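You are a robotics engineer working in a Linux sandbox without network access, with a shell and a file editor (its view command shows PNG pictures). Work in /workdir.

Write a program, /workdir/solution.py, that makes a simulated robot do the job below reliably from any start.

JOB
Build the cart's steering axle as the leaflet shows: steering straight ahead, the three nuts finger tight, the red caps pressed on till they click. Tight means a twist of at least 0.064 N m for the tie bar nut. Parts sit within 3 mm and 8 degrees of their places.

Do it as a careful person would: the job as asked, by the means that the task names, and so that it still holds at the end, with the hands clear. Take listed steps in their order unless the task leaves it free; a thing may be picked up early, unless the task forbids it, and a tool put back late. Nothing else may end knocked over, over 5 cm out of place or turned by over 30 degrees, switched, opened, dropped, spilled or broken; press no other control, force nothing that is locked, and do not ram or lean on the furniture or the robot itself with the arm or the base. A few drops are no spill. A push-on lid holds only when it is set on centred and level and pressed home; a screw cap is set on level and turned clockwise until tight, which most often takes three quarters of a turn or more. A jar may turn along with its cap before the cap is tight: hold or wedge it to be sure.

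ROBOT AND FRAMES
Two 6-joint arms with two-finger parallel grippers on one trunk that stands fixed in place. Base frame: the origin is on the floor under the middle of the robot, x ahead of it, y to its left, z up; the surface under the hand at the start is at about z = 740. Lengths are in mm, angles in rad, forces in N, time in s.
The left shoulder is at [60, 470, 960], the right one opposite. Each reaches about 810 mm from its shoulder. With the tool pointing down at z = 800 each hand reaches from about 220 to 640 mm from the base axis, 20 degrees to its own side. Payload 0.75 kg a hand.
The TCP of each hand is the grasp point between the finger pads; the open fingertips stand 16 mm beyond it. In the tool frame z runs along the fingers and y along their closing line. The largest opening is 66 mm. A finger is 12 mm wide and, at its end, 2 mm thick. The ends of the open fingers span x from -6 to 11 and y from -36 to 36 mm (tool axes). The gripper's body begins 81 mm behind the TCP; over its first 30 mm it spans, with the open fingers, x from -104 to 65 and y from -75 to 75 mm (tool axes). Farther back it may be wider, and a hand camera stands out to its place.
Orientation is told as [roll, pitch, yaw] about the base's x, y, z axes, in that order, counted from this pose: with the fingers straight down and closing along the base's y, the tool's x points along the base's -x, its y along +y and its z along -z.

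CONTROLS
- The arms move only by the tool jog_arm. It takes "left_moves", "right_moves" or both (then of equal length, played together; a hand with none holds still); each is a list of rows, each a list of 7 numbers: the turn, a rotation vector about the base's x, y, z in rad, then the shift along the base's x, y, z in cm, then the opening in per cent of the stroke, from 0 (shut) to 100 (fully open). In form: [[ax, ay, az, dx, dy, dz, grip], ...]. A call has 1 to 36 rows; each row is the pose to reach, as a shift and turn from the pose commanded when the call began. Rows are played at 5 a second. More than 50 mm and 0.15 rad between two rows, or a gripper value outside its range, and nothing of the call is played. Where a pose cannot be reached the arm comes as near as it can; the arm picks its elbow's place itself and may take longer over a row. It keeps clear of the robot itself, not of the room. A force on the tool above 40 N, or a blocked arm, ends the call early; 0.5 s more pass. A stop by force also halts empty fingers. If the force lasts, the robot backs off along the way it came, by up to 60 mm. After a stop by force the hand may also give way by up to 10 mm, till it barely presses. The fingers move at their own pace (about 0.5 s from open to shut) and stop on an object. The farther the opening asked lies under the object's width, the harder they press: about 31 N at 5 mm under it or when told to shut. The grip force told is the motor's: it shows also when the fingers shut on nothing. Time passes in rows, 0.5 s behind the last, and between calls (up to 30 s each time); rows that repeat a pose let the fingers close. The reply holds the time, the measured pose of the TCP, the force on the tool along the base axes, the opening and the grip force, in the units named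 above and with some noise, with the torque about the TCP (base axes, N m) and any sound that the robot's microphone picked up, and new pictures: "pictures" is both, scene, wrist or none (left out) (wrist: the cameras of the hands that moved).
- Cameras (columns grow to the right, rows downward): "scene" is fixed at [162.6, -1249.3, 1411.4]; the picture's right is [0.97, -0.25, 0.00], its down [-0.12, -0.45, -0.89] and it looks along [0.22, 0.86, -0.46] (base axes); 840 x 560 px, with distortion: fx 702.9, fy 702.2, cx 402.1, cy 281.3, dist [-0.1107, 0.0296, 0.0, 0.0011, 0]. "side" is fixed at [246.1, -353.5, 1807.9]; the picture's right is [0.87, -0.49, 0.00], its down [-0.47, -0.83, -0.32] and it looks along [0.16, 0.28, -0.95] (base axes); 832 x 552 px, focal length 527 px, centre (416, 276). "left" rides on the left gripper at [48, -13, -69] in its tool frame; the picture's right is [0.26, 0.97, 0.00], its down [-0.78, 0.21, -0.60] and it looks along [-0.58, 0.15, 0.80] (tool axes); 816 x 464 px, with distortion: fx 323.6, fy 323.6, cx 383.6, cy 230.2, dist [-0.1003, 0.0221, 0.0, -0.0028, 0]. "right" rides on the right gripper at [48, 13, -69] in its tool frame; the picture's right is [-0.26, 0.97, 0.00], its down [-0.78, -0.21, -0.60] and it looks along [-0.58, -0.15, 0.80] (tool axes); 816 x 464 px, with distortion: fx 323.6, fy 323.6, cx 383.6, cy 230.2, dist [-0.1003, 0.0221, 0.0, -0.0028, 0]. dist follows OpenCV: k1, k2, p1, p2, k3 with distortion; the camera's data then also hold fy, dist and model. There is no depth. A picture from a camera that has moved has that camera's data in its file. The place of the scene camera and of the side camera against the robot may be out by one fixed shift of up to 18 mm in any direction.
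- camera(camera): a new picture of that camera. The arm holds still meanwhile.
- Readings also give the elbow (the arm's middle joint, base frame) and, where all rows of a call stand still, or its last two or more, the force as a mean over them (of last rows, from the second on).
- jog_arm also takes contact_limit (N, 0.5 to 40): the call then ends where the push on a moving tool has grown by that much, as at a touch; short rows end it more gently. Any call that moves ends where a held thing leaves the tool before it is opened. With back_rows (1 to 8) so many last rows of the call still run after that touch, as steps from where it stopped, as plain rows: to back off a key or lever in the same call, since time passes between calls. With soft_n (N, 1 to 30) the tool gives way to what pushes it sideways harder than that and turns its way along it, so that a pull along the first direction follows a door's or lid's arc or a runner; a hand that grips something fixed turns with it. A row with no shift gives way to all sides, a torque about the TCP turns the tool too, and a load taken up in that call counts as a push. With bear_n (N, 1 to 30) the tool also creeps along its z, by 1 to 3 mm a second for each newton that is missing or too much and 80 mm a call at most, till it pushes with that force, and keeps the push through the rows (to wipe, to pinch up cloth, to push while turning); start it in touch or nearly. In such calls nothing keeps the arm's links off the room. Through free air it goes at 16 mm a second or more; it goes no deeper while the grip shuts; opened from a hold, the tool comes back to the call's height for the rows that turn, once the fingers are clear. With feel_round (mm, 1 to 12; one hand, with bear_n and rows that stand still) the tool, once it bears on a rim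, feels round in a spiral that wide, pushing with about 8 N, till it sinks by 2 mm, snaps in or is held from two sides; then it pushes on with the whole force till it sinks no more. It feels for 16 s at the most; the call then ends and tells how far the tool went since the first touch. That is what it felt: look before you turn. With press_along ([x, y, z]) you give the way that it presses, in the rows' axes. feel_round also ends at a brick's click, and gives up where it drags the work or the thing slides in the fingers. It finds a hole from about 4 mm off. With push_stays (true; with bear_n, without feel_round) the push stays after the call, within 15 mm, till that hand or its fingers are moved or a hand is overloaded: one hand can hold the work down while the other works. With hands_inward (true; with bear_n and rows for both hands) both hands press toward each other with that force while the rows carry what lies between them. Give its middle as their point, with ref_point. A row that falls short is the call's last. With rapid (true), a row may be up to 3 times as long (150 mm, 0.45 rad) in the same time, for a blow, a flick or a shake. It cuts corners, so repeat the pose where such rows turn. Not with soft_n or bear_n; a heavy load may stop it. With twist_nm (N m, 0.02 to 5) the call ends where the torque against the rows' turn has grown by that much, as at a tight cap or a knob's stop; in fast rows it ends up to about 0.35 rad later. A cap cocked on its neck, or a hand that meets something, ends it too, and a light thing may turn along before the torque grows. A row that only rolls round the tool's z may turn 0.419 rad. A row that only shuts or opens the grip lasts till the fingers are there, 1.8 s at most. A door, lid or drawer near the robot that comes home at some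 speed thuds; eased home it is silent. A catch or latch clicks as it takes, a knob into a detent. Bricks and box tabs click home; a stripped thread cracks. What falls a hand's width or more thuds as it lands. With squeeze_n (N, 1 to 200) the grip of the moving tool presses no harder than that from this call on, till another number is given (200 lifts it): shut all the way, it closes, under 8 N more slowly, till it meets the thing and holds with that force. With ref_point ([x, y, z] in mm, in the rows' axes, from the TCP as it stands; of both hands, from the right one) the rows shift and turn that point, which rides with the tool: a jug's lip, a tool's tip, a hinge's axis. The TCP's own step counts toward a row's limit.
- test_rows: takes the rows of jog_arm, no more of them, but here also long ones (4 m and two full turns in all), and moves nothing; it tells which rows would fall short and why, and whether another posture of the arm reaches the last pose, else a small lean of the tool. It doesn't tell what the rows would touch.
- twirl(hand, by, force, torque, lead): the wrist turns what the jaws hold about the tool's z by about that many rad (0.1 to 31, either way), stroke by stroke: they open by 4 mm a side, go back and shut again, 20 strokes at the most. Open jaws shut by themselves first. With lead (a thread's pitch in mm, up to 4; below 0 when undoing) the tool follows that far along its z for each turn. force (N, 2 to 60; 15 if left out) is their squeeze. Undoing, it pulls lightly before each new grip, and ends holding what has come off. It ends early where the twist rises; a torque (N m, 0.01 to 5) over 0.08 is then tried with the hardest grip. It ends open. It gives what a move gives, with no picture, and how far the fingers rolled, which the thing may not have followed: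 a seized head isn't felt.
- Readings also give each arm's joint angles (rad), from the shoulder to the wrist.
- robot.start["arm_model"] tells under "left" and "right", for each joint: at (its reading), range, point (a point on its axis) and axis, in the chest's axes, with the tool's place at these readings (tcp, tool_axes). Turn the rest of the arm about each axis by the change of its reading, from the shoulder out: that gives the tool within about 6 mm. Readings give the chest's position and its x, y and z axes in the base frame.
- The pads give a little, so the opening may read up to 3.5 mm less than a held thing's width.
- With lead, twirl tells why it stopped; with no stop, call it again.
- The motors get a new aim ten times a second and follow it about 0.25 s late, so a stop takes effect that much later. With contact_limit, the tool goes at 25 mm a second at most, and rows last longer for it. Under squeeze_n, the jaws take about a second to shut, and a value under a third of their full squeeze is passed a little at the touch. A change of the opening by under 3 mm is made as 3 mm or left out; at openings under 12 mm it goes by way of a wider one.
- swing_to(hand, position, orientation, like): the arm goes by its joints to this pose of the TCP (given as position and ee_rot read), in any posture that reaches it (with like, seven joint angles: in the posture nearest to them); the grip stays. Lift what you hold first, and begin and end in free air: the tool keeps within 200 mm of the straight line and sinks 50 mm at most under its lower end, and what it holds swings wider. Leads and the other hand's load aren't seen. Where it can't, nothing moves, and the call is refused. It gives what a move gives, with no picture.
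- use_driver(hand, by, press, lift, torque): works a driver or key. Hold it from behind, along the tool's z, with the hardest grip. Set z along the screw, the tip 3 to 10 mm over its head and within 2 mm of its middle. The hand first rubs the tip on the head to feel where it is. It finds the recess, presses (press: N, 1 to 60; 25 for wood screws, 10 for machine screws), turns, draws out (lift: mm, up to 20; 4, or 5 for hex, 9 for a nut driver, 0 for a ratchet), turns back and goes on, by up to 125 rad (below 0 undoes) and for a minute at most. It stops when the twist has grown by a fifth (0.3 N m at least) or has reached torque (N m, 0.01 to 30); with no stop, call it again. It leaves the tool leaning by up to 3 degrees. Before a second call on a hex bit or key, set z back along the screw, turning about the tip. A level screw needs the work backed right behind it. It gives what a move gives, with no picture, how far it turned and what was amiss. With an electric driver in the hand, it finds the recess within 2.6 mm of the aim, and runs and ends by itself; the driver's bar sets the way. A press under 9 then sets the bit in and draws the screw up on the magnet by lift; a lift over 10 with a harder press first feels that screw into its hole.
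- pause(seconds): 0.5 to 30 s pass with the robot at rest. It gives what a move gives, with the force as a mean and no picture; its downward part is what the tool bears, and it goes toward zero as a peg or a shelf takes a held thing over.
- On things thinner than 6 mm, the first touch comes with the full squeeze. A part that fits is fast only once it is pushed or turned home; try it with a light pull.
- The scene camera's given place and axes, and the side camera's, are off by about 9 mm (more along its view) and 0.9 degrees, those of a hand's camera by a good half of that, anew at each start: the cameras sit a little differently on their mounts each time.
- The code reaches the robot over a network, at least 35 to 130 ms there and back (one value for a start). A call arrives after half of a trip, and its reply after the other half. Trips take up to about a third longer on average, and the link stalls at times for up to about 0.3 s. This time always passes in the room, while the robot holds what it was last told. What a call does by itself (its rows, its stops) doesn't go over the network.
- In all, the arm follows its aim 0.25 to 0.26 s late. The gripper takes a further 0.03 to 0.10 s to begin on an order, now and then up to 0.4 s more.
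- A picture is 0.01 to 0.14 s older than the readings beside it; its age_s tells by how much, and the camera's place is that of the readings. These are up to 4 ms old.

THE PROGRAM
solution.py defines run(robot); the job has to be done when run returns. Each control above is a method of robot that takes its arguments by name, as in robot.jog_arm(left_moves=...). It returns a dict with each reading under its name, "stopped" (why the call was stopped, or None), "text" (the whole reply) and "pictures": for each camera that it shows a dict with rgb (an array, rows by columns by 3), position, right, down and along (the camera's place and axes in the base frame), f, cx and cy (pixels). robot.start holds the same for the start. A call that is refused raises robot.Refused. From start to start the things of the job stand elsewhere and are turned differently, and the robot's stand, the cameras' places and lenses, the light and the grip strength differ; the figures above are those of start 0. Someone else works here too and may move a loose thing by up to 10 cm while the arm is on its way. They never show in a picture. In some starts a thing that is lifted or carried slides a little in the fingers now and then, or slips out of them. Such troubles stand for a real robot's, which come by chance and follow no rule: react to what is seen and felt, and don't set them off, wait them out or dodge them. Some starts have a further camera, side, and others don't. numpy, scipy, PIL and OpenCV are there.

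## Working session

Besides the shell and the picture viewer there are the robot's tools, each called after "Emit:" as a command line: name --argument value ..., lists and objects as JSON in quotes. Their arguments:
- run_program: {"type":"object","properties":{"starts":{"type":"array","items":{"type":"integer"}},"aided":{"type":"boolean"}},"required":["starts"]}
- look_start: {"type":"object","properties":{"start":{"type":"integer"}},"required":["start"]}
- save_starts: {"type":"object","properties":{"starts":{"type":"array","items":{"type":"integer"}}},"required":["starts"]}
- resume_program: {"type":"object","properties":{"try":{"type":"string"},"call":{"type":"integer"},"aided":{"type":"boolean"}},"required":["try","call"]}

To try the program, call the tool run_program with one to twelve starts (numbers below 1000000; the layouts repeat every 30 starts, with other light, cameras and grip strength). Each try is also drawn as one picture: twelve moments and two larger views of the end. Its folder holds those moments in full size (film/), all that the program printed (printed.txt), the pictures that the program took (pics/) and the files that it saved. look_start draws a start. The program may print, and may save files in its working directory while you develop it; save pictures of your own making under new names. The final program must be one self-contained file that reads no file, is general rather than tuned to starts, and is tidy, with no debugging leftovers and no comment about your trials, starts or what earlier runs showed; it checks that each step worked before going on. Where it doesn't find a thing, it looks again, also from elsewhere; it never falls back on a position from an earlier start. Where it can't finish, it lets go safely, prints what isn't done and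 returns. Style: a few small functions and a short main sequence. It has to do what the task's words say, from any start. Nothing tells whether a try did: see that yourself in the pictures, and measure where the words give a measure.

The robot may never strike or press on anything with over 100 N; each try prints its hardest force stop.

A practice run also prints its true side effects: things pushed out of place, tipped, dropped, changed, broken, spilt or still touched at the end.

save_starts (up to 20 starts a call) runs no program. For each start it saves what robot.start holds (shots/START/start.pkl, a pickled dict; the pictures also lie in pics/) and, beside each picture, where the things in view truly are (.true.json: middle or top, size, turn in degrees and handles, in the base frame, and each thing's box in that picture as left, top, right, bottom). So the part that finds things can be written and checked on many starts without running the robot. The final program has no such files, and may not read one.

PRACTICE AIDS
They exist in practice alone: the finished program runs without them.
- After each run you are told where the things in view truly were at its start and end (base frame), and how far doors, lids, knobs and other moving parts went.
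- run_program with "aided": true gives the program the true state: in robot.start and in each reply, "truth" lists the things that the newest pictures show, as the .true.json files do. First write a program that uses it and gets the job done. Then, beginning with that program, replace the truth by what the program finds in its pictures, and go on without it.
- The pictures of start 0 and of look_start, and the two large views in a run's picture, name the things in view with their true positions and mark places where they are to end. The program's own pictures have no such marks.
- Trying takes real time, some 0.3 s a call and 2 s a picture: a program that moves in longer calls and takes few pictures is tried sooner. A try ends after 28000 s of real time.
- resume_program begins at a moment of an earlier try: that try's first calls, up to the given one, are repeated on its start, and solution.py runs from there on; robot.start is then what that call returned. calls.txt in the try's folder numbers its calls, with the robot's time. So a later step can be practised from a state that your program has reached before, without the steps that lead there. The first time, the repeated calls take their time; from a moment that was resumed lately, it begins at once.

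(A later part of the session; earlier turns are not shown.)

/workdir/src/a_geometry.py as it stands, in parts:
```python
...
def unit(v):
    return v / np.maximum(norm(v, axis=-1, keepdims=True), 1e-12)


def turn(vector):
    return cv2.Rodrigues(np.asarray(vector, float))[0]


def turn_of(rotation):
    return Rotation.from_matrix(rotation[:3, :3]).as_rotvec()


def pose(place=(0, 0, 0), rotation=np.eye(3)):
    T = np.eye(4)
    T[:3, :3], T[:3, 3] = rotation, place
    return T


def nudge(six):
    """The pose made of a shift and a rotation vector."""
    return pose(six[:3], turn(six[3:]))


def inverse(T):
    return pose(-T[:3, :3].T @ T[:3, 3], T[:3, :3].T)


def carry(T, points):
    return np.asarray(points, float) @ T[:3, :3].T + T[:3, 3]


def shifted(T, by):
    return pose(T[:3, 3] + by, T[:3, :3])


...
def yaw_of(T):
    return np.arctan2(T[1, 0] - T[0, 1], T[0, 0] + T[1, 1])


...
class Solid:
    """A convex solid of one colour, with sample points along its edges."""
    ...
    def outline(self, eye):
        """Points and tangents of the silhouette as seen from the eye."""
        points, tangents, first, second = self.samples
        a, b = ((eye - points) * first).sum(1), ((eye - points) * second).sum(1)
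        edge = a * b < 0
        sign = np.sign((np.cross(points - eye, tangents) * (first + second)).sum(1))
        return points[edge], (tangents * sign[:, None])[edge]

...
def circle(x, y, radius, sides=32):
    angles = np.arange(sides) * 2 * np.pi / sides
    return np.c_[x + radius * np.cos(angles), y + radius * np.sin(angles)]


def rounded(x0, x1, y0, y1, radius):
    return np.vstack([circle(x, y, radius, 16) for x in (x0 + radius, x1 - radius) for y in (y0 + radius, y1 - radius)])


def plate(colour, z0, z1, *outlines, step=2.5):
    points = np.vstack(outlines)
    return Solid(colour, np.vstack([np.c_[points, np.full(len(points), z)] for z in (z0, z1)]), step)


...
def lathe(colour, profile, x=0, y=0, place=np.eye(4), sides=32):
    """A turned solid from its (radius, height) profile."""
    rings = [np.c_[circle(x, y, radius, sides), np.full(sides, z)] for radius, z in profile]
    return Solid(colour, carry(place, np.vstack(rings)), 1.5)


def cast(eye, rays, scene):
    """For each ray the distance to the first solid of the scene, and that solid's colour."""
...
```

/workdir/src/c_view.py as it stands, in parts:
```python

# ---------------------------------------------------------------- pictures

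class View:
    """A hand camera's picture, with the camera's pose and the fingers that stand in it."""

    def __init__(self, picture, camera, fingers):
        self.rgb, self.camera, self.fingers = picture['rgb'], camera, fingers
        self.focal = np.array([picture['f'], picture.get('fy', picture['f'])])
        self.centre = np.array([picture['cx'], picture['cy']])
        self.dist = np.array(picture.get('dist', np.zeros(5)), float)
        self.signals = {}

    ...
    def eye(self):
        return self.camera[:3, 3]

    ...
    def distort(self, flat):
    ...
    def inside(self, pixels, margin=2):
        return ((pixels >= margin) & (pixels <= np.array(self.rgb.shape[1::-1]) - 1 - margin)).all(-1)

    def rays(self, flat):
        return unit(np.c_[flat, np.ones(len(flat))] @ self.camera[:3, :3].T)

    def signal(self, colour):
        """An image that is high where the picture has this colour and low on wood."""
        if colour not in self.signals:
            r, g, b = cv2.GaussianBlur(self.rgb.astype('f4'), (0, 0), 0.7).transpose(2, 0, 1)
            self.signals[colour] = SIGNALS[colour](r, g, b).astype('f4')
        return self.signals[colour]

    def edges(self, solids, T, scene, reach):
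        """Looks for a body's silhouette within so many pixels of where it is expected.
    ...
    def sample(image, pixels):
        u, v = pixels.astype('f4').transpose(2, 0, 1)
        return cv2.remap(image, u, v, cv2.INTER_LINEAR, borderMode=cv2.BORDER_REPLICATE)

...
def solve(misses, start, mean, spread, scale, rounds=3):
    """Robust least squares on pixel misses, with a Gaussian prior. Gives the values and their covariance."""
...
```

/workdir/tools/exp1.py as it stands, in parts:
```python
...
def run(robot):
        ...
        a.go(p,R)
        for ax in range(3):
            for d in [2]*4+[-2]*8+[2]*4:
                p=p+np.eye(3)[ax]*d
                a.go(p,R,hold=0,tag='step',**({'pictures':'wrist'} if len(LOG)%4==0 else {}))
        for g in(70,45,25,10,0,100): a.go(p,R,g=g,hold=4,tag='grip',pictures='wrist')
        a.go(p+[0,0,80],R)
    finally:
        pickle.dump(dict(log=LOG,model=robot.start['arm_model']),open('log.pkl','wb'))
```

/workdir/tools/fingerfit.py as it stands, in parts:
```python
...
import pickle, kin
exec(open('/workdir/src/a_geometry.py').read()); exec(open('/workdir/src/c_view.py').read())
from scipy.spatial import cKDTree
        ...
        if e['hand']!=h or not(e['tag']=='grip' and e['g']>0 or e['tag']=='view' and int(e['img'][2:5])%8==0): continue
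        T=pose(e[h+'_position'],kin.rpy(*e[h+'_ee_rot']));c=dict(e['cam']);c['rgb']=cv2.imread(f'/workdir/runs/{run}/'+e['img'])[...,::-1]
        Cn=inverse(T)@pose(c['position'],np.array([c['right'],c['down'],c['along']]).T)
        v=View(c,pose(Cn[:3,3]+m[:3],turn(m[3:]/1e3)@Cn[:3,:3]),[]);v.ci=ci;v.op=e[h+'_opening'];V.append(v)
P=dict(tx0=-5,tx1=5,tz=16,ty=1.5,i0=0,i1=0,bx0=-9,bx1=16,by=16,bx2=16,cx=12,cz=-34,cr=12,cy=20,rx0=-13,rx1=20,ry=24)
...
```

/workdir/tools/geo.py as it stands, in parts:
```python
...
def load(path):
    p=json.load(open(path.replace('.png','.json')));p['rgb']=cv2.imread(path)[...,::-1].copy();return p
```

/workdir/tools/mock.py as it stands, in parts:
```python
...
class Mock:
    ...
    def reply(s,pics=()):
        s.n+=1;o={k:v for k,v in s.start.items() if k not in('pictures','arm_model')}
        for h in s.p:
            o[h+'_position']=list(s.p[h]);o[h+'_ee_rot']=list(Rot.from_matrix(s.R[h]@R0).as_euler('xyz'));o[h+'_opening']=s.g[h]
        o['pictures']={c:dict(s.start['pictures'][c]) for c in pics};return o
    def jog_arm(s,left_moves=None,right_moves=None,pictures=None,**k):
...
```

View /workdir/v/a.png

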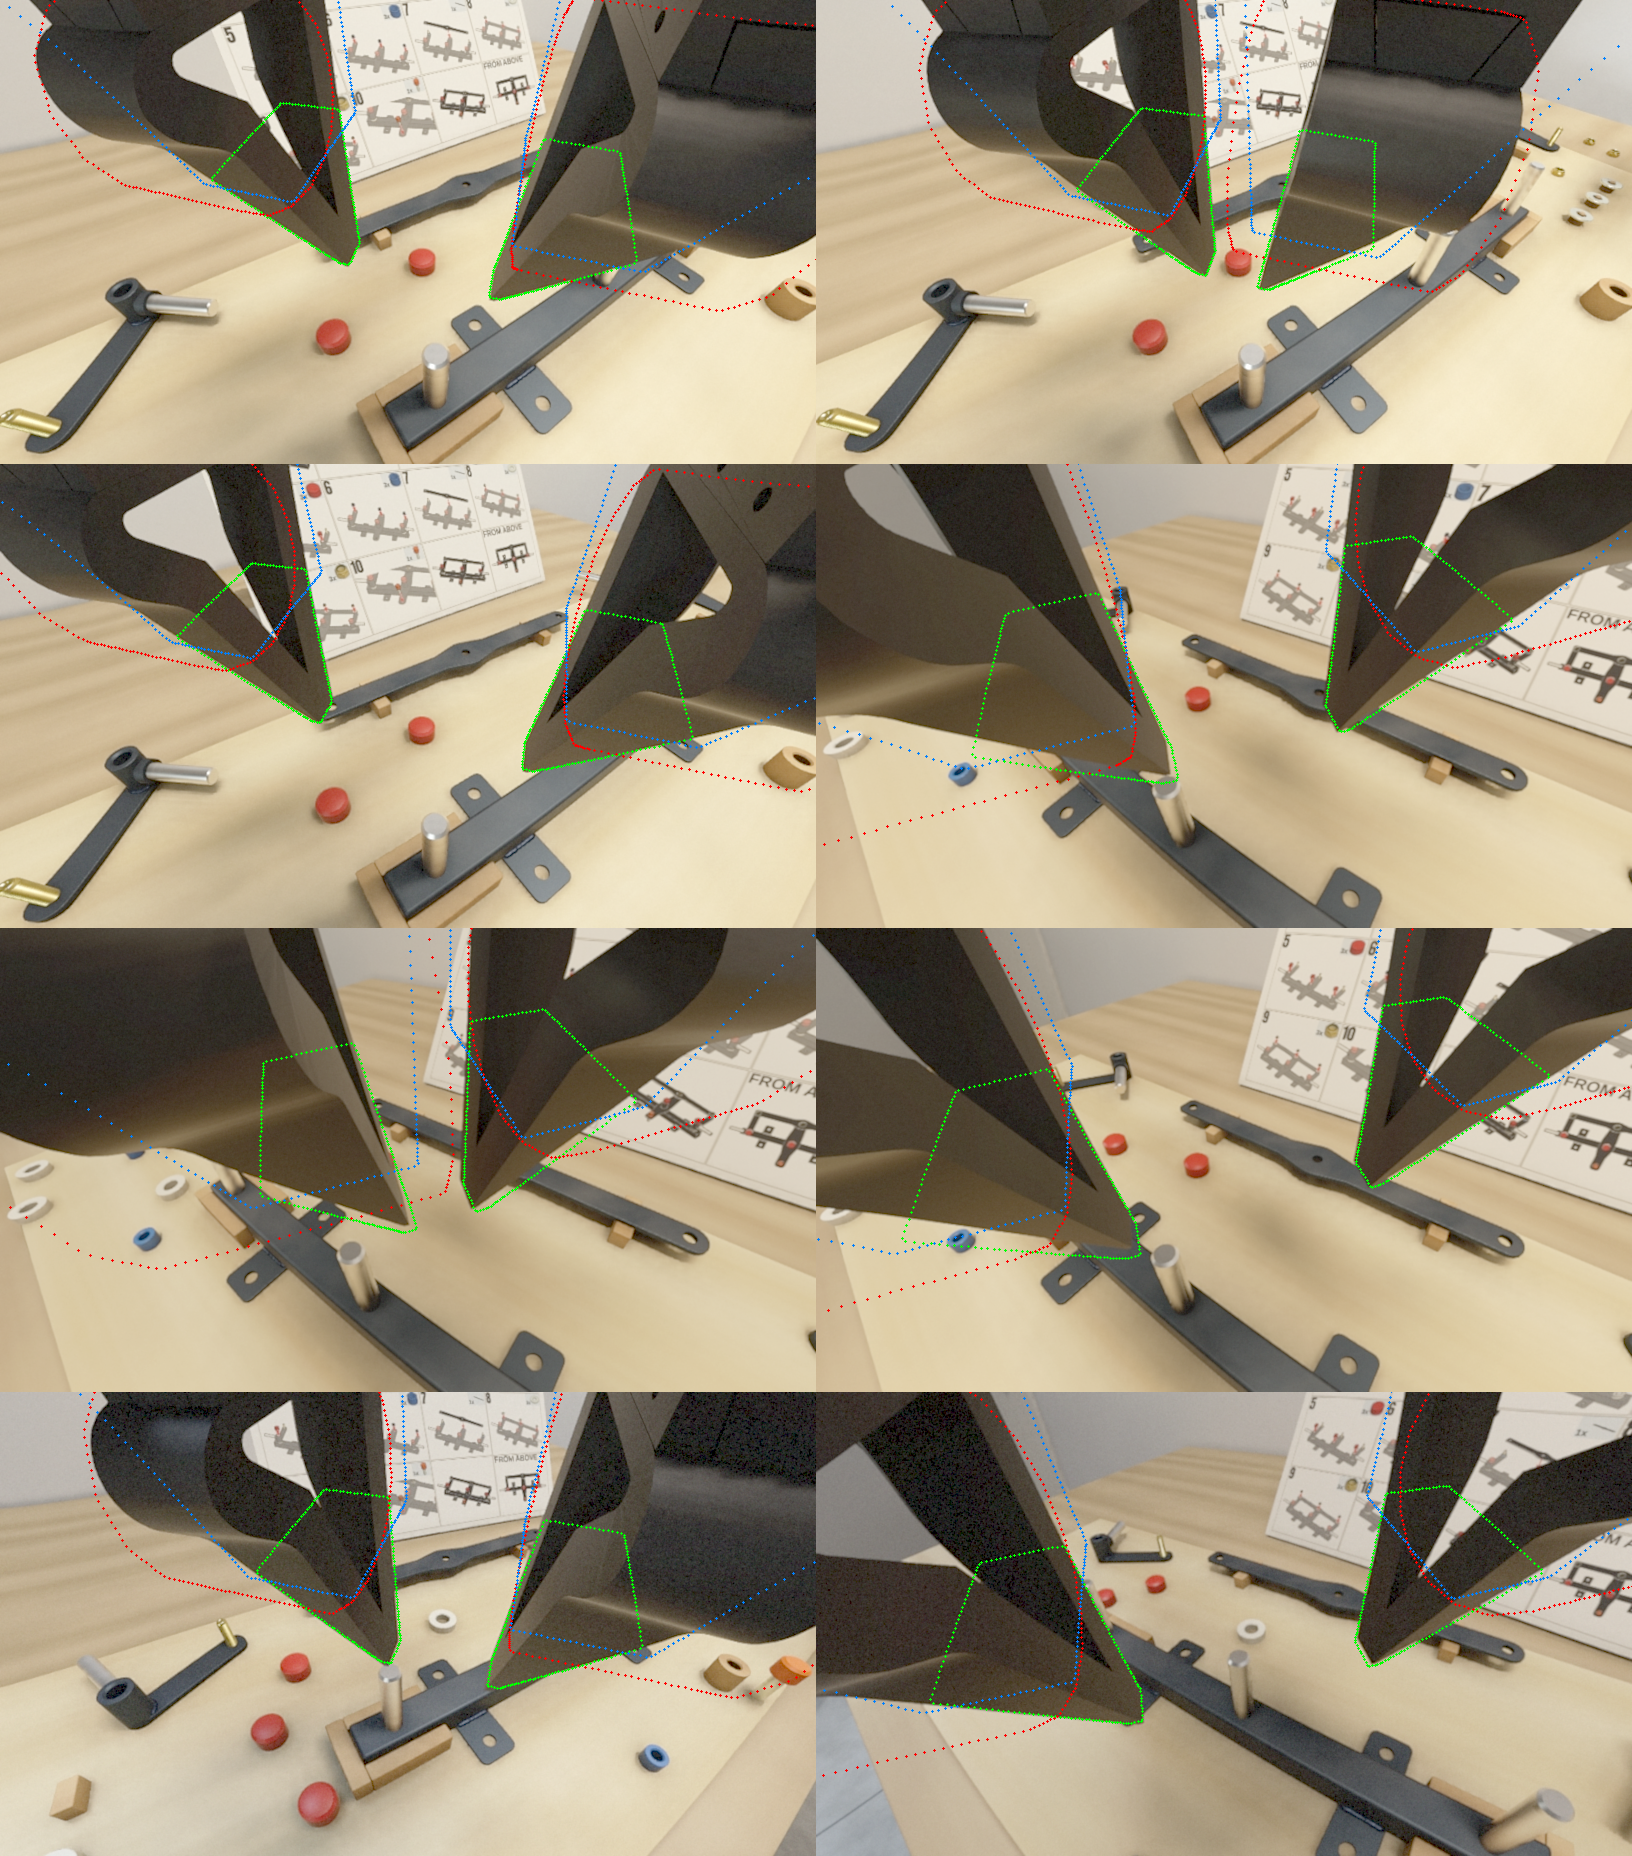

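```bash
cd /workdir; cat > src/b_models.py <<'E'
# ---------------------------------------------------------------- what things look like

WOODS = {'board', 'table', 'block'}
BOARD_COLOUR = np.array([200.0, 168.0, 108.0])
SIGNALS = {
    'black': lambda r, g, b: -17 * (r / 200) ** 1.6,
    'board': lambda r, g, b: g / 4,
    'block': lambda r, g, b: -g / 8,
    'top': lambda r, g, b: 25 * (b + 10) / (r + 10),
}
CONTRASTS = {
    'black': WOODS,
    'board': {'table'},
    'block': {'board'},
    'top': WOODS | {'steel', 'black'},
}

TABLE_TOP, BEAM_TOP, PIN_TOP = -12.0, 24.5, 74.5
BOARD_X, BOARD_Y = (-134.4, 184.0), (-419.0, 419.0)
PINS = (-140.0, 0.0, 140.0)


def both(function):
    return [solid for side in (-1, 1) for solid in function(side)]


def beam():
    section = rounded(-12.5, 12.5, 0, BEAM_TOP, 2)
    tube = Solid('black', [(x, y, z) for x, z in section for y in (-165, 165)])
    tabs = [plate('black', 0, 2.3, rounded(-45, 45, y - 14, y + 14, 4)) for y in (-85, 85)]
    pins = [lathe('steel', [(6, BEAM_TOP), (6, PIN_TOP - 1.5), (4.6, PIN_TOP - 0.3)], 0, y) for y in PINS]
    tops = [lathe('top', [(4.8, PIN_TOP - 0.3), (4.8, PIN_TOP - 0.1), (4.7, PIN_TOP)], 0, y) for y in PINS]
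    return [tube] + tabs + pins + tops


def end_blocks(side):
    return [box('block', -23, 23, side * 165.5, side * 175.5, 0, 17.4),
            *both(lambda end: [box('block', end * 13, end * 23, side * 110.5, side * 165.5, 0, 17.4)])]


def finger(side):
    """A finger in the tool's frame at no opening: its tip exactly, the rest generously."""
    def frustum(colour, *faces):
        return Solid(colour, [(x, side * y, z) for xs, ys, z in faces for x in xs for y in ys], 1.0)
    bulge = [(x, side * y, z) for x, z in circle(8, -42, 19, 12) for y in (5, 30)]
    return [frustum('black', ((-0.7, 8.5), (-0.3, 3.2), 15.5), ((-16, 16), (4.2, 22.5), -25)),
            frustum('hand', ((-16, 16), (3.2, 23), -20), ((-26, 22), (7, 36), -81)), Solid('hand', bulge, 10)]


JIG = [box('table', -200, 600, -750, 750, -40, TABLE_TOP, 200), box('board', *BOARD_X, *BOARD_Y, TABLE_TOP, 0, 10),
       *beam(), *both(end_blocks), lathe('block', [(12.7, 0), (12.7, 21)], -95, -125)]
FINGERS = {side: finger(side) for side in (-1, 1)}
E
cat > src/d_arm.py <<'E'
# ---------------------------------------------------------------- the arms

UPPER_ARM, FOREARM, HAND = 305.94, 300.0, 200.0
LOWEST = np.array([-2.9, -1.2, 0.45, -1.9, 0.35, -2.9])
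HIGHEST = np.array([2.9, 1.36, 2.7, 1.9, 2.1, 2.9])
FRICTION = np.array([1.5, 12.0, 5.5, 2.0, 2.5, 1.5]) / 1000
SAG = np.array([0, 12.0, 5.0, 0, 5.0, 0]) / 1000
STROKE = 66.0


def forward(q):
    """The tool's pose from the shoulder at these joint angles."""
    waist = turn(Z * q[0])
    forearm = waist @ turn(Y * (q[1] + q[2]))
    tool = forearm @ turn(Z * q[3]) @ turn(Y * q[4]) @ turn(Z * q[5])
    return pose(waist @ turn(Y * q[1])[:, 2] * UPPER_ARM + forearm[:, 2] * FOREARM + tool[:, 2] * HAND, tool)


def backward(T):
    """The joint angles for one tool pose from the shoulder, or for many."""
    x, y, z = np.moveaxis(T[..., :3, 3] - HAND * T[..., :3, 2], -1, 0)
    waist = np.arctan2(y, x)
    bend = np.arccos(np.clip((x * x + y * y + z * z - UPPER_ARM ** 2 - FOREARM ** 2) / (2 * UPPER_ARM * FOREARM), -1, 1))
    lift = np.arctan2(np.hypot(x, y), z) - np.arctan2(FOREARM * np.sin(bend), UPPER_ARM + FOREARM * np.cos(bend))
    M = np.swapaxes(Rotation.from_euler('ZY', np.stack([waist, lift + bend], -1)).as_matrix(), -1, -2) @ T[..., :3, :3]
    return np.stack([waist, lift, bend, np.arctan2(M[..., 1, 2], M[..., 0, 2]), np.arccos(np.clip(M[..., 2, 2], -1, 1)),
                     np.arctan2(M[..., 2, 1], -M[..., 2, 0])], -1)


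def gap(T, goal):
    """The shift and the turn from a pose to a goal."""
    return np.r_[goal[:3, 3] - T[:3, 3], turn_of(goal[:3, :3] @ T[:3, :3].T)]


class Arm:
    """An arm with its camera. Its errors are the shoulder's place, the joints' offsets and the camera's mounting."""

    def __init__(self, robot, hand):
        self.robot, self.hand, self.side = robot, hand, 1 if hand == 'left' else -1
        self.mounted = np.add(robot.start['chest position'], robot.start['arm_model'][hand]['point'][1])
        self.errors = np.r_[self.mounted - (430, 0, 752), np.zeros(12)]
        self.width, self.slack = STROKE, np.zeros(6)
        self.read(robot.start)
        self.anchor()

    def read(self, reply):
        self.reply, self.opening = reply, reply[self.hand + '_opening']
        rotation = Rotation.from_euler('xyz', reply[self.hand + '_ee_rot']).as_matrix() @ DOWN
        self.told = pose(reply[self.hand + '_position'], rotation)
        self.q = backward(shifted(self.told, -self.mounted))

    def anchor(self):
        """Reckons the command from the reading, as it stands in free air."""
        self.command = self.q - SAG + FRICTION * self.slack

    @property
    def shoulder(self):
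        return self.errors[:3]

    def tool(self, q=None, errors=None):
        """The tool's true pose."""
        errors = self.errors if errors is None else errors
        return shifted(forward((self.q if q is None else q) + errors[3:9]), errors[:3])

    def joints(self, T):
        """The readings at which the tool truly has this pose."""
        return backward(pose(-self.shoulder) @ T) - self.errors[3:9]

    def reaches(self, T):
        q = self.joints(T)
        return ((q > LOWEST) & (q + self.errors[3:9] > LOWEST) & (q < HIGHEST)).all(-1)

    def slope(self, held):
        """How a held frame shifts and turns with each joint."""
        now = self.tool() @ held
        return np.array([gap(now, self.tool(self.q + step) @ held) for step in np.eye(6) * 1e-4]).T * 1e4

    def camera(self, view, errors=None):
        errors = self.errors if errors is None else errors
        return self.tool(view.q, errors) @ view.mount @ nudge(errors[9:])

    def place_view(self, view):
        view.camera, view.tool = self.camera(view), self.tool(view.q)
        view.fingers = [(FINGERS[side], view.tool @ pose(Y * side * view.opening / 2)) for side in FINGERS]

    def look(self):
        """The picture of the last reply, or else a new one."""
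        if self.hand not in self.reply['pictures']:
            self.read(self.robot.camera(camera=self.hand))
        picture = self.reply['pictures'][self.hand]
        axes = Rotation.from_matrix(np.array([picture['right'], picture['down'], picture['along']]).T).as_matrix()
        view = View(picture, self.q, self.opening, inverse(self.told) @ pose(picture['position'], axes))
        self.place_view(view)
        return view

    def play(self, commands, **options):
        """Plays joint commands as rows."""
        start = forward(self.command)
        steps = [gap(start, forward(command)) for command in commands]
        rows = [[*step[3:], *step[:3] / 10, 100 * self.width / STROKE] for step in steps]
        self.read(self.robot.jog_arm(**{self.hand + '_moves': np.array(rows).tolist()}, **options))
        self.command = commands[-1]
        whole = not self.reply['stopped'] and not any('out of reach' in key for key in self.reply)
        if not whole:
            self.anchor()
        return whole

    def follow(self, path, rest=1, picture=False, lead=None):
        """Moves through joint readings, with the commands leading by the sag and the friction."""
        lead = self.command - self.q - FRICTION * self.slack if lead is None else lead
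        commands, last = [self.command], self.q
        for q in path:
            self.slack, last = np.clip(self.slack + (q - last) / 0.001, -1, 1), q
            command = q + lead + FRICTION * self.slack
            step = gap(forward(commands[-1]), forward(command))
            count = int(max(norm(step[:3]) / 42, norm(step[3:]) / 0.125)) + 1
            commands += list(np.linspace(commands[-1], command, count + 1)[1:])
        commands = commands[1:]
        while len(commands) > 22:
            if not self.play(commands[:22]):
                return False
            commands = commands[22:]
        return self.play(commands + commands[-1:] * rest, **({'pictures': 'wrist'} if picture else {}))

    def line(self, start, goal, step):
        """Joint readings along a straight line."""
        way = gap(start, goal)
        shares = np.linspace(0, 1, int(max(norm(way[:3]) / step, norm(way[3:]) / 0.1)) + 2)[1:]
        return [self.joints(pose(start[:3, 3] + way[:3] * s, turn(way[3:] * s) @ start[:3, :3])) for s in shares]

    def slide(self, goal, step=10.0, **options):
        return self.follow(self.line(self.tool(), goal, step), **options)

    def trim(self, goal, held=np.eye(4), tolerance=0.3, tries=4):
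        """Brings a held frame over its goal by small moves, mostly of the wrist, which has little friction."""
        weights, costs = np.diag([10, 10, 0.7, 60, 60, 200.0]), np.diag([40, 500, 500, 40, 40, 40.0])
        for _ in range(tries):
            miss = gap(self.tool() @ held, goal)
            if norm(miss[:2]) < tolerance and abs(miss[2]) < 1.5 and abs(miss[5]) < tolerance / 60:
                break
            slope = weights @ self.slope(held)
            self.follow([self.q + np.linalg.solve(slope.T @ slope + costs ** 2, slope.T @ weights @ miss)])

    def grip(self, width, **options):
        self.width = float(np.clip(width, 0, STROKE))
        self.play([self.command] * 4, **options)
E
python3 - <<'E'
s=open('/workdir/src/c_view.py').read()
s=s.replace('''    def __init__(self, picture, camera, fingers):
        self.rgb, self.camera, self.fingers = picture['rgb'], camera, fingers
''','''    def __init__(self, picture, q, opening, mount):
        self.rgb, self.q, self.opening, self.mount = picture['rgb'], q, opening, mount
        self.camera, self.tool, self.fingers, self.gain = None, None, [], None
''')
s=s.replace('''            r, g, b = cv2.GaussianBlur(self.rgb.astype('f4'), (0, 0), 0.7).transpose(2, 0, 1)
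            self.signals[colour] = SIGNALS[colour](r, g, b).astype('f4')
        return self.signals[colour]
''','''            r, g, b = (cv2.GaussianBlur(self.rgb.astype('f4'), (0, 0), 0.7) * self.balance()).transpose(2, 0, 1)
            self.signals[colour] = SIGNALS[colour](r, g, b).astype('f4')
        return self.signals[colour]

    def balance(self):
        """The gains that give the wood its usual colour."""
        if self.gain is None:
            flat = np.mgrid[-1.2:1.3:0.06, -0.7:0.7:0.05].reshape(2, -1).T
            flat = flat[self.inside(self.distort(flat))]
            met = cast(self.eye, self.rays(flat), [(JIG[:2], np.eye(4))] + self.fingers)[1]
            wood = 'board' if (met == 'board').sum() > 60 else 'table'
            u, v = self.distort(flat[met == wood]).astype(int).T
            colours = self.rgb[v, u].astype('f4')
            lit = colours[colours[:, 1] >= np.median(colours[:, 1])] if len(colours) > 30 else [WOOD_COLOURS[wood]]
            self.gain = (WOOD_COLOURS[wood] / np.maximum(np.median(lit, 0), 20)).astype('f4')
        return self.gain
''')
open('/workdir/src/c_view.py','w').write(s)
s=open('/workdir/src/b_models.py').read()
s=s.replace("BOARD_COLOUR = np.array([200.0, 168.0, 108.0])","WOOD_COLOURS = {'board': np.array([200.0, 168.0, 108.0]), 'table': np.array([165.0, 122.0, 72.0])}")
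open('/workdir/src/b_models.py','w').write(s)
E
cat > src/e_calibration.py <<'E'
# ---------------------------------------------------------------- finding the jig and the arms' errors

ERROR_SPREAD = np.array([30, 30, 10] + [0.06] + [0.04] * 5 + [5] * 3 + [0.02] * 3)


def find_beam(view):
    """Where the beam's dark shape lies in a picture: how well it matches, and its pose."""
    cell, half = 3.0, 110
    ground = (np.mgrid[-half:half + 1, -half:half + 1] * cell).reshape(2, -1).T
    points = np.c_[ground, np.full(len(ground), 12.0)]
    pixels = view.pixels(points)
    seen = view.inside(pixels) & np.isinf(cast(view.eye, unit(points - view.eye), view.fingers)[0])
    dark = view.sample(view.signal('black'), pixels.reshape(2 * half + 1, -1, 2)) > -2.5
    image, best = ((dark - 0.35) * seen.reshape(dark.shape)).astype('f4'), (0, None)
    for yaw in np.arange(-0.3, 0.31, 0.04):
        x, y = abs((np.mgrid[-25:26, -70:71] * cell).transpose(1, 2, 0) @ turn(Z * yaw)[:2, :2]).transpose(2, 0, 1)
        tube, tabs = (x < 13) & (y < 165), (x > 20) & (x < 45) & (abs(y - 85) < 13)
        around = (x < 60) & (y < 195) & ((x > 22) | (y > 175)) & ((x > 52) | (abs(y - 85) > 21))
        shape = (tube + 2.0 * tabs - 0.7 * around).astype('f4')
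        scores = cv2.filter2D(image, -1, shape, borderType=cv2.BORDER_CONSTANT) / (0.65 * shape.clip(0).sum() - 0.35 * shape.clip(None, 0).sum())
        if scores.max() > best[0]:
            best = scores.max(), pose((*ground[scores.argmax()], 0), turn(Z * yaw))
    return best


def fit_errors(arm, views, prior, reaches):
    """Fits the arm's errors to the edges of the jig and of its own fingers. Gives the share that fits in each view."""
    for reach in reaches:
        found = []
        for view in views:
            arm.place_view(view)
            scene = [(JIG, np.eye(4))]
            view_reach = reach if view is views[-1] or reach < 4 else 4
            found.append((view.edges(JIG, np.eye(4), scene, view_reach),
                          [view.edges(solids[:1], T, scene, 1.5 * view_reach) for solids, T in view.fingers]))

        def misses(errors):
            parts = []
            for view, (jig, tips) in zip(views, found):
                camera, tool = arm.camera(view, errors), arm.tool(view.q, errors)
                parts.append(view.misses(jig, np.eye(4), camera))
                parts += [0.5 * view.misses(tip, tool @ pose(Y * side * view.opening / 2), camera) for side, tip in zip(FINGERS, tips)]
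            return np.concatenate(parts)
        arm.errors = solve(misses, arm.errors, prior, ERROR_SPREAD, max(reach / 3, 0.6), 5)[0]
    for view in views:
        arm.place_view(view)
    return np.array([(abs(view.misses(jig, np.eye(4))) < 1.2).sum() / max(len(jig[0]), 50) for view, (jig, _) in zip(views, found)])
E
cat > tools/lib.py <<'E'
import glob,pickle,sys,time,os
for _f in sorted(glob.glob('/workdir/src/*.py')): exec(compile(open(_f).read(),_f,'exec'))
np.set_printoptions(precision=2,suppress=True,linewidth=200)
def draw(v,Es,s=1,gamma=.6):
    im=cv2.resize((255*(v.rgb[...,::-1]/255.)**gamma).astype('uint8'),None,fx=s,fy=s,interpolation=cv2.INTER_CUBIC)
    for (own,n,pl,f),T in Es:
      for a,b,k in zip(v.pixels(carry(T,own)),v.distort(pl),f):
        a=tuple(((a+.5)*s-.5).round().astype(int))
        if k: cv2.line(im,a,tuple(((b+.5)*s-.5).round().astype(int)),(0,0,255))
        cv2.circle(im,a,0 if s<3 else 1,(0,255,0) if k else (255,0,255),-1)
    return im[::-1,::-1].copy()
def tile(ims,path='/workdir/v/a.png',width=1700):
    rows=[[]]
    for i in ims:
        if rows[-1] and sum(a.shape[1] for a in rows[-1])+i.shape[1]>width: rows.append([])
        rows[-1].append(i)
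    W=max(sum(i.shape[1] for i in r) for r in rows);out=[]
    for r in rows:
        H=max(i.shape[0] for i in r);a=np.hstack([np.pad(i,((0,H-len(i)),(0,0),(0,0))) for i in r]);out.append(np.pad(a,((0,2),(0,W-a.shape[1]),(0,0))))
    cv2.imwrite(path,np.vstack(out))
def dataset(run,hand,tags=('view',)):
    d=pickle.load(open(f'/workdir/runs/{run}/log.pkl','rb'))
    class R: start={**d['log'][0],'arm_model':d['model']}
    arm=Arm(R,hand);V=[]
    for e in d['log']:
        if e['hand']==hand and e['tag'] in tags and 'img' in e:
            arm.read({**e,'pictures':{hand:{**e['cam'],'rgb':cv2.imread(f'/workdir/runs/{run}/'+e['img'])[...,::-1]}}});V.append(arm.look())
    return arm,V
RUNS=['006_start0','007_start13','007_start22','007_start34','007_start47']
E
cat > /tmp/cal.py <<'E'
exec(open('/workdir/tools/lib.py').read())
out={}
for run in RUNS:
  for hand in('left','right'):
    arm,V=dataset(run,hand);t=time.time()
    sc=[find_beam(v) for v in V[:6]];print(run,hand,[(round(float(s),2),T[:2,3].round().tolist(),round(float(yaw_of(T)),2)) for s,T in sc])
    k=int(np.argmax([s for s,T in sc]));T=sc[k][1];V.insert(0,V.pop(k))
    prior=arm.errors.copy();prior[:3]-=T[:3,3];arm.errors[:3]=carry(inverse(T),arm.shoulder);arm.errors[3]-=yaw_of(T)
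    for n in range(1,9): f=fit_errors(arm,V[:n],prior,[20,12,7,4] if n<5 else [10,5])
    f=fit_errors(arm,V[:8],prior,[3,2.5]);S=np.r_[1,1,1,[1e3]*6,1,1,1,[1e3]*3];print('  8',arm.errors*S,f,round(time.time()-t,1));e8=arm.errors.copy()
    f=fit_errors(arm,V,prior,[3.9,3,2.5]);print(' 34',arm.errors*S,f.min().round(2),np.median(f).round(2));out[run,hand]=arm.errors
    print('   tool diff',np.array([gap(arm.tool(q),arm.tool(q,e8))[:3] for q in [arm.joints(pose(p,turn(Z*-arm.side*.7)@DOWN)) for p in [(0,140*arm.side,80),(100,350*arm.side,10),(-130,350*arm.side,10)]]]).ravel())
pickle.dump(out,open('/workdir/v/errs.pkl','wb'))
E
timeout 560 python3 /tmp/cal.py
```

```text
006_start0 left [(0.55, [153.0, -66.0], 0.06), (0.67, [-6.0, -48.0], 0.02), (0.51, [-3.0, -48.0], 0.02), (0.58, [-6.0, -54.0], 0.06), (0.54, [153.0, -33.0], 0.1), (0.7, [-6.0, -54.0], 0.06)]
  8 [-369.5   516.46  208.59  -16.23    5.32   -3.     57.34   -3.94   -3.34   -2.63   -1.87   -8.05    2.09    1.4     9.01] [0.9  0.77 0.87 0.9  0.8  0.72 0.85 0.83] 2.3
 34 [-369.51  516.96  208.65  -16.66    6.41   -5.29   57.41   -2.8    -2.24   -2.9    -1.87   -7.93    2.46    2.67    8.  ] 0.66 0.84
   tool diff [-0.08 -0.11 -0.13 -0.31 -0.18 -0.08 -0.44 -0.05 -0.07]
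006_start0 right [(0.5, [162.0, -63.0], -0.14), (0.54, [159.0, -48.0], -0.14), (0.82, [0.0, -51.0], -0.1), (0.63, [171.0, -48.0], -0.1), (0.61, [177.0, -57.0], -0.14), (0.7, [6.0, -54.0], -0.1)]
  8 [-370.39 -420.15  206.95   19.34    4.76   -7.08  -45.92   -6.78  -62.85   -1.77   -4.3     7.52   -3.56   11.58   11.08] [0.82 0.79 0.49 0.76 0.72 0.76 0.69 0.52] 2.3
 34 [-370.66 -419.42  208.93   15.84    5.99   -2.96  -43.48  -11.4   -69.36   -1.56   -4.18    7.75   -2.94    8.89   12.95] 0.23 0.76
   tool diff [ 0.09  0.65 -0.35  0.98  0.68 -0.43  1.3   0.28 -1.18]
007_start13 left [(0.71, [45.0, -45.0], -0.02), (0.79, [54.0, -48.0], 0.02), (0.69, [51.0, -45.0], -0.02), (0.62, [45.0, -39.0], -0.02), (0.58, [195.0, -33.0], 0.1), (0.68, [42.0, -48.0], 0.02)]
  8 [-420.68  519.7   208.31   -3.2     1.76   -3.28    8.62   -6.8    -3.84    2.71   -1.92   -4.41    0.82    4.08    4.55] [0.87 0.86 0.87 0.88 0.7  0.92 0.9  0.81] 2.7
 34 [-420.55  519.23  207.72   -2.48   -1.32   -0.87    8.21   -6.86    0.11    2.53   -1.93   -4.25    1.75    5.89    2.38] 0.68 0.86
   tool diff [-0.17  0.07 -0.44 -0.06  0.11 -0.43  0.18  0.07 -0.04]
007_start13 right [(0.52, [189.0, -93.0], -0.1), (0.44, [48.0, -60.0], -0.02), (0.86, [51.0, -66.0], -0.02), (0.57, [207.0, -51.0], -0.02), (0.55, [54.0, -75.0], -0.1), (0.81, [51.0, -69.0], -0.06)]
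  8 [-420.5  -420.17  208.33    5.43   -2.53    8.45   -6.82  -28.47  -39.45    2.27    1.19    4.92    2.94    4.1     5.64] [0.81 0.63 0.79 0.74 0.75 0.83 0.81 0.85] 2.3
 34 [-421.14 -419.2   208.94    2.47   -0.74    8.62   -6.17  -29.72  -42.27    2.29    1.06    4.7     2.45    3.98    5.3 ] 0.64 0.79
   tool diff [-0.1   0.19  0.35  0.61  0.47  0.38  0.63 -0.13 -0.04]
007_start22 left [(0.61, [108.0, -123.0], 0.1), (0.52, [87.0, -96.0], 0.06), (0.34, [66.0, -75.0], 0.18), (0.64, [-54.0, -120.0], 0.02), (0.45, [-63.0, -102.0], -0.1), (0.56, [-57.0, -108.0], 0.06)]
  8 [-317.81  566.09  206.87  -16.8     9.23  -12.61   69.64   20.85    6.53    0.21    4.46    1.54   -3.64    0.28    3.78] [0.69 0.73 0.83 0.85 0.8  0.82 0.79 0.73] 2.6
 34 [-315.99  566.25  206.37  -19.92    6.22   -9.92   70.3    22.75   -1.44    0.46    4.07    1.76   -5.06   -2.76    7.51] 0.45 0.76
   tool diff [-0.1   0.1  -0.34 -0.45  0.67 -0.28 -0.51 -0.4   0.02]
007_start22 right [(0.67, [-48.0, -105.0], -0.1), (0.51, [99.0, -105.0], -0.1), (0.5, [102.0, -108.0], -0.06), (0.51, [105.0, -126.0], -0.06), (0.54, [102.0, -123.0], -0.1), (0.6, [99.0, -129.0], -0.1)]
  8 [-318.08 -369.49  204.23    0.68   -2.31   -5.36   -5.17    6.72  -86.32   -3.2     2.65    4.87  -13.67    7.94    6.87] [0.82 0.67 0.85 0.71 0.66 0.83 0.71 0.66] 2.2
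 34 [-318.16 -369.81  207.93   -1.49    3.52   -1.16   -1.97   -2.62  -96.13   -2.49    3.2     4.55  -11.54    1.67   11.65] 0.38 0.74
   tool diff [ 0.28  0.89 -0.42  1.09  0.83 -0.38  1.38  0.67 -2.21]
007_start34 left [(0.55, [141.0, -60.0], 0.02), (0.59, [-12.0, -45.0], -0.02), (0.37, [-12.0, -36.0], -0.02), (0.5, [-9.0, -39.0], -0.02), (0.49, [132.0, -30.0], 0.02), (0.61, [-9.0, -39.0], 0.02)]
  8 [-372.56  518.34  208.38  -10.28    2.08   -1.5    35.52  -22.16  -17.37    0.42    2.73   -3.69    2.47   -0.19   -5.58] [0.92 0.71 0.84 0.89 0.74 0.77 0.86 0.78] 2.5
 34 [-372.4   518.46  208.74  -10.16    1.23    0.04   34.88  -23.17  -15.28    0.23    2.59   -3.3     2.79    1.32   -6.83] 0.66 0.83
   tool diff [-0.01 -0.19 -0.38  0.04 -0.15 -0.4   0.13 -0.3  -0.39]
007_start34 right [(0.48, [6.0, -60.0], -0.02), (0.53, [162.0, -33.0], -0.1), (0.74, [3.0, -54.0], -0.06), (0.55, [162.0, -42.0], -0.06), (0.58, [168.0, -42.0], -0.1), (0.65, [6.0, -57.0], -0.06)]
  8 [-366.17 -421.02  207.16    4.48    3.52   -4.43   -4.26    6.33  -63.59   -2.53    1.51   -5.75   -1.17    7.4     4.66] [0.86 0.84 0.66 0.78 0.8  0.87 0.75 0.62] 3.0
 34 [-366.92 -419.95  206.76    0.63    2.7    -4.49   -3.35    7.21  -67.62   -2.57    1.54   -5.62   -0.95    7.48    4.53] 0.62 0.81
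   tool diff [-0.2   0.25  0.01  0.49  0.58  0.    0.48 -0.23  0.19]
007_start47 left [(0.53, [150.0, -63.0], -0.02), (0.67, [-6.0, -42.0], -0.02), (0.7, [-6.0, -42.0], -0.02), (0.59, [-3.0, -45.0], -0.02), (0.53, [141.0, -36.0], 0.06), (0.66, [-3.0, -45.0], 0.02)]
  8 [-370.12  518.52  208.28   -3.76   -0.56    3.26   16.59  -13.33  -18.19   -2.01   -2.06   -0.82   -0.57   -3.87   -0.25] [0.89 0.74 0.85 0.73 0.78 0.91 0.86 0.76] 2.8
 34 [-369.62  518.97  208.63   -4.62   -1.06    3.62   16.16  -13.4   -17.77   -2.07   -2.23   -0.46   -0.21   -2.97   -1.01] 0.52 0.83
   tool diff [-0.1  -0.1  -0.51 -0.31  0.01 -0.51 -0.29 -0.24 -0.44]
007_start47 right [(0.55, [-6.0, -57.0], 0.02), (0.51, [153.0, -33.0], -0.02), (0.72, [-6.0, -51.0], -0.02), (0.54, [147.0, -30.0], -0.02), (0.53, [147.0, -30.0], -0.02), (0.57, [-3.0, -54.0], -0.02)]
  8 [-369.76 -418.71  206.82   -2.58   -1.69   -0.42    0.48   -6.61   -3.38   -5.34   -0.26   -5.57    2.73    3.51    4.28] [0.84 0.8  0.63 0.8  0.78 0.85 0.71 0.61] 2.9
 34 [-369.54 -419.25  206.2    -0.88   -1.57   -1.36    0.3    -6.39   -0.67   -5.36   -0.15   -5.95    2.64    3.77    3.53] 0.59 0.79
   tool diff [ 0.01 -0.23  0.43 -0.41 -0.27  0.46 -0.48  0.04  0.54]
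```

```bash
cd /workdir; cat > /tmp/cal2.py <<'E'
exec(open('/workdir/tools/lib.py').read())
from scipy.spatial import cKDTree
E=pickle.load(open('/workdir/v/errs.pkl','rb'));D=[]
for (run,hand),e in E.items():
    arm,V=dataset(run,hand,('view','grip'));arm.errors=e.copy();prior=np.r_[e[:3],np.zeros(12)]
    for reach in(3,2.5,2.5):
        for v in V: arm.place_view(v)
        Es=[v.edges(JIG,np.eye(4),[(JIG,np.eye(4))],reach) for v in V]
        mis=lambda x:np.concatenate([v.misses(j,np.eye(4),arm.camera(v,x)) for v,j in zip(V,Es)])
        arm.errors,cov=solve(mis,arm.errors,prior,ERROR_SPREAD,.6,5)
    S=np.r_[1,1,1,[1e3]*6,1,1,1,[1e3]*3];print(run,hand,arm.errors*S,np.median(abs(mis(arm.errors))).round(3))
    W=[]
    for v in V[:34:6]+[v for v in V[34:] if v.opening>10]:
        arm.place_view(v);v.balance();v.camera=inverse(v.tool)@v.camera;v.fingers=[];v.signal('black');W.append(v)
    D.append((hand,W,arm.errors))
pickle.dump(D,open('/workdir/v/fingerviews.pkl','wb'))
E
timeout 560 python3 /tmp/cal2.py
cat > /tmp/cal3.py <<'E'
exec(open('/workdir/tools/lib.py').read())
from scipy.spatial import cKDTree
D=pickle.load(open('/workdir/v/fingerviews.pkl','rb'));CONTRASTS['black']={''}
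P0=dict(tx0=-.7,tx1=8.5,tz=15.5,ty=3.2,i0=-.3,i1=4.2,bx0=-16,bx1=16,by=22.5)
def model(p,s):
    F=finger(s);pts=[(x,s*y,z) for xs,ys,z in(((p['tx0'],p['tx1']),(p['i0'],p['ty']),p['tz']),((p['bx0'],p['bx1']),(p['i1'],p['by']),-25)) for x in xs for y in ys]
    return [Solid('black',pts,1.)]+F[1:]
for mode in('shared','own'):
  key=lambda h,s:0 if mode=='shared' else (h,s)
  P={key(h,s):dict(P0) for h in('left','right') for s in(-1,1)};K=list(P);ex=np.zeros((len(D),6));free=list(P0)
  cam0=[[v.camera.copy() for v in W] for h,W,e in D]
  for reach in(25,15,8,5,3,3):
    rows=[];der={}
    for h in('left','right'):
      for s in(-1,1):
        p=P[key(h,s)];S=model(p,s);b=S[0].samples[0];dP=[]
        for k in free:
            b2=model({**p,k:p[k]+.002},s)[0].samples[0];d=b2[cKDTree(b2).query(b)[1]]-b;d[norm(d,axis=1)>.006]=0;dP.append(d/.002)
        der[h,s]=S,cKDTree(b),np.array(dP)
    for i,(h,W,e) in enumerate(D):
      for v,c in zip(W,cam0[i]):
        v.camera=nudge(ex[i])@c;sc=[(der[h,s][0],pose([0,s*v.opening/2,0])) for s in(-1,1)]
        for s,(so,T) in zip((-1,1),sc):
            Ed=v.edges(so[:1],T,sc,reach);rows.append((i,K.index(key(h,s)),v,T,Ed,der[h,s][2][:,der[h,s][1].query(Ed[0])[1]]))
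        v.camera=c
    n=6*len(D);m=len(free)
    def mis(x): return np.concatenate([v.misses((Ed[0]+np.tensordot(x[n+k*m:n+k*m+m],d,1),)+Ed[1:],T,nudge(x[6*i:6*i+6])@v.camera) for i,k,v,T,Ed,d in rows])
    x0=np.r_[ex.ravel(),np.zeros(m*len(K))]
    x,_=solve(mis,x0,0*x0,np.r_[np.tile([.03,.03,.05,2e-4,2e-4,.1],len(D)),np.full(m*len(K),3.)],max(reach/3,.7),8);ex=x[:n].reshape(-1,6)
    for j,k in enumerate(K):
        for f,d in zip(free,x[n+j*m:]): P[k][f]+=d
  print(mode,np.median(abs(mis(x))).round(2));print(ex*[1,1,1,1e3,1e3,1e3])
  for k in K: print(k,{a:round(float(b),2) for a,b in P[k].items()})
E
timeout 560 python3 /tmp/cal3.py
```

```text
006_start0 left [-369.26  517.24  208.31  -16.96    5.73   -5.     57.05   -2.99    3.63   -3.7    -1.76   -7.99    2.85    7.4     3.84] 0.261
006_start0 right [-370.68 -420.78  207.3    15.62    4.32   -2.97  -41.45  -12.69  -50.88   -0.8    -2.89    7.56    0.03   16.48   -4.57] 0.29
007_start13 left [-420.44  519.6   209.03   -3.42   -1.99    2.32    8.37  -10.14   -3.08    2.98   -1.93   -3.33    2.95    4.03    4.01] 0.251
007_start13 right [-421.56 -418.67  208.53    1.28   -0.23    7.28   -6.36  -28.46  -27.28    1.22    1.15    4.47    2.35   14.22   -7.15] 0.27
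007_start22 left [-315.84  567.01  207.35  -20.34    5.84   -6.33   69.4    17.76    7.64   -0.37    4.34    2.27   -3.64    3.96    1.04] 0.3
007_start22 right [-317.98 -370.65  206.75   -1.59    2.74   -1.69   -0.49   -2.73  -64.49   -2.66    3.75    4.16  -10.77   18.17  -15.62] 0.299
007_start34 left [-372.19  519.02  209.93  -10.71    0.75    3.04   34.31  -26.71  -18.26   -0.11    2.45   -2.58    3.68    1.17   -3.88] 0.273
007_start34 right [-366.7  -420.03  206.63    0.07    3.95   -5.45   -2.48    7.83  -53.57   -2.39    1.37   -6.02   -2.2    13.85   -8.33] 0.247
007_start47 left [-369.56  519.7   209.64   -4.88   -1.27    6.77   15.23  -17.93  -12.     -2.91   -1.96    0.1     1.37    1.96   -4.47] 0.316
007_start47 right [-369.23 -419.25  206.11   -0.87   -2.26   -0.84    0.68   -6.19  -18.31   -4.14   -0.39   -6.03    2.32   -7.41   17.41] 0.265
shared 0.76
[[ -0.05   0.04  -0.02  -0.05   0.01  -1.69]
 [ -0.01  -0.05  -0.     0.04   0.02  53.82]
 [  0.01  -0.09   0.05   0.08  -0.03  15.92]
 [  0.04   0.04   0.04  -0.02  -0.    12.56]
 [  0.01   0.04   0.02  -0.     0.01   8.8 ]
 [  0.01  -0.02   0.02   0.01   0.    47.79]
 [ -0.04   0.03  -0.12  -0.     0.01  -1.56]
 [ -0.04  -0.06  -0.02   0.02  -0.    31.45]
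 [  0.11  -0.03   0.06   0.02  -0.01   4.94]
 [ -0.04  -0.05  -0.04   0.    -0.   -26.28]]
0 {'tx0': -2.55, 'tx1': 7.49, 'tz': 17.72, 'ty': 2.47, 'i0': 0.43, 'i1': 4.5, 'bx0': -17.7, 'bx1': 15.89, 'by': 21.43}
own 0.65
[[ -0.07   0.04  -0.03  -0.04   0.01  -1.52]
 [  0.03  -0.01   0.     0.04   0.01  22.86]
 [  0.01  -0.08   0.06   0.07  -0.03  19.44]
 [  0.     0.03   0.03  -0.04   0.01 -47.03]
 [  0.02   0.     0.05  -0.01   0.01   7.75]
 [  0.    -0.02  -0.    -0.     0.01  19.37]
 [ -0.05   0.04  -0.11  -0.01   0.02  -1.67]
 [  0.03  -0.04   0.     0.02  -0.04 -17.63]
 [  0.09   0.01   0.03  -0.    -0.01   4.71]
 [ -0.06   0.04  -0.02  -0.03   0.02 -62.07]]
('left', -1) {'tx0': -2.24, 'tx1': 7.66, 'tz': 17.52, 'ty': 2.18, 'i0': 0.31, 'i1': 4.45, 'bx0': -17.32, 'bx1': 15.64, 'by': 21.82}
('left', 1) {'tx0': -1.53, 'tx1': 8.34, 'tz': 15.75, 'ty': 1.59, 'i0': -0.6, 'i1': 3.71, 'bx0': -16.63, 'bx1': 16.31, 'by': 20.01}
('right', -1) {'tx0': -2.8, 'tx1': 6.98, 'tz': 16.38, 'ty': 2.93, 'i0': -0.43, 'i1': 2.41, 'bx0': -16.32, 'bx1': 13.92, 'by': 23.21}
('right', 1) {'tx0': 0.58, 'tx1': 10.89, 'tz': 15.74, 'ty': -0.61, 'i0': -0.45, 'i1': 6.07, 'bx0': -18.28, 'bx1': 20.38, 'by': 15.46}
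```

```bash
cd /workdir; cat > /tmp/cal4.py <<'E'
exec(open('/workdir/tools/lib.py').read())
D=pickle.load(open('/workdir/v/fingerviews.pkl','rb'));ims=[]
for i,(h,W,e) in enumerate(D):
    ax=W[0].camera[2,:3];roll=-e[12:]@ax;print(i,h,round(roll*1e3),(e[12:]+roll*ax)*1e3,W[0].camera[:3,3],W[0].focal,W[0].centre,[round(v.opening,1) for v in W])
    if i not in(0,1,3,5,8,9): continue
    for v in(W[0],W[-2]):
        v.camera=pose(rotation=turn(Z*roll))@v.camera
        im=(255*(v.rgb[...,::-1]/255.)**.5).astype('uint8').copy()
        for s in(-1,1):
            T=pose([0,s*v.opening/2,0]);p=FINGERS[s][0].outline(carry(inverse(T),v.eye))[0]
            for a in v.pixels(carry(T,p)): cv2.circle(im,tuple(a.round().astype(int)),0,(0,255,0),-1)
        ims.append(im[::-1,::-1][90:370,150:700])
tile(ims)
E
timeout 560 python3 /tmp/cal4.py
```

```text
0 left 1 [2.84 6.61 4.92] [ 52.81 -18.41 -74.36] [323.6 323.6] [383.6 230.2] [66.0, 66.0, 66.0, 66.0, 66.0, 66.0, 46.0, 30.0, 17.0, 66.0]
1 right 14 [-0.11  8.43  6.26] [ 45.33  12.12 -62.28] [323.6 323.6] [383.6 230.2] [66.0, 66.0, 66.0, 66.0, 66.0, 66.0, 46.0, 30.0, 17.0, 65.9]
2 left -1 [2.95 4.51 3.36] [ 52.41 -10.33 -70.3 ] [323.6 323.6] [383.6 230.2] [65.9, 65.9, 65.9, 65.9, 65.9, 65.9, 46.0, 30.0, 16.9, 65.9]
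3 right 14 [2.25 5.76 4.28] [ 44.    11.67 -67.35] [323.6 323.6] [383.6 230.2] [65.9, 65.9, 65.9, 65.9, 65.9, 65.9, 46.0, 30.0, 16.9, 65.9]
4 left 2 [-3.65  3.05  2.26] [ 42.69 -12.27 -69.23] [323.6 323.6] [383.6 230.2] [66.0, 66.0, 66.0, 66.0, 66.0, 66.0, 46.0, 30.0, 17.0, 66.0]
5 right 23 [-10.89   4.03   2.99] [ 43.46   9.57 -69.44] [323.6 323.6] [383.6 230.2] [66.0, 66.0, 66.0, 66.0, 66.0, 66.0, 46.0, 30.0, 17.0, 65.8]
6 left 4 [ 3.69 -1.09 -0.81] [ 47.1  -12.81 -72.03] [323.6 323.6] [383.6 230.2] [65.9, 65.9, 65.9, 65.9, 65.9, 65.9, 46.1, 30.1, 17.0, 65.9]
7 right 15 [-2.29  4.89  3.64] [ 51.49  11.67 -75.88] [323.6 323.6] [383.6 230.2] [65.9, 65.9, 65.9, 65.9, 65.9, 65.9, 46.1, 30.1, 17.0, 65.9]
8 left 5 [ 1.36 -0.89 -0.66] [ 48.24 -15.93 -67.16] [323.6 323.6] [383.6 230.2] [66.0, 66.0, 66.0, 66.0, 66.0, 66.0, 46.0, 30.0, 17.0, 66.0]
9 right -18 [2.37 3.55 2.64] [ 53.34  10.12 -75.06] [323.6 323.6] [383.6 230.2] [66.0, 66.0, 66.0, 66.0, 66.0, 66.0, 46.0, 30.0, 17.0, 65.9]
```

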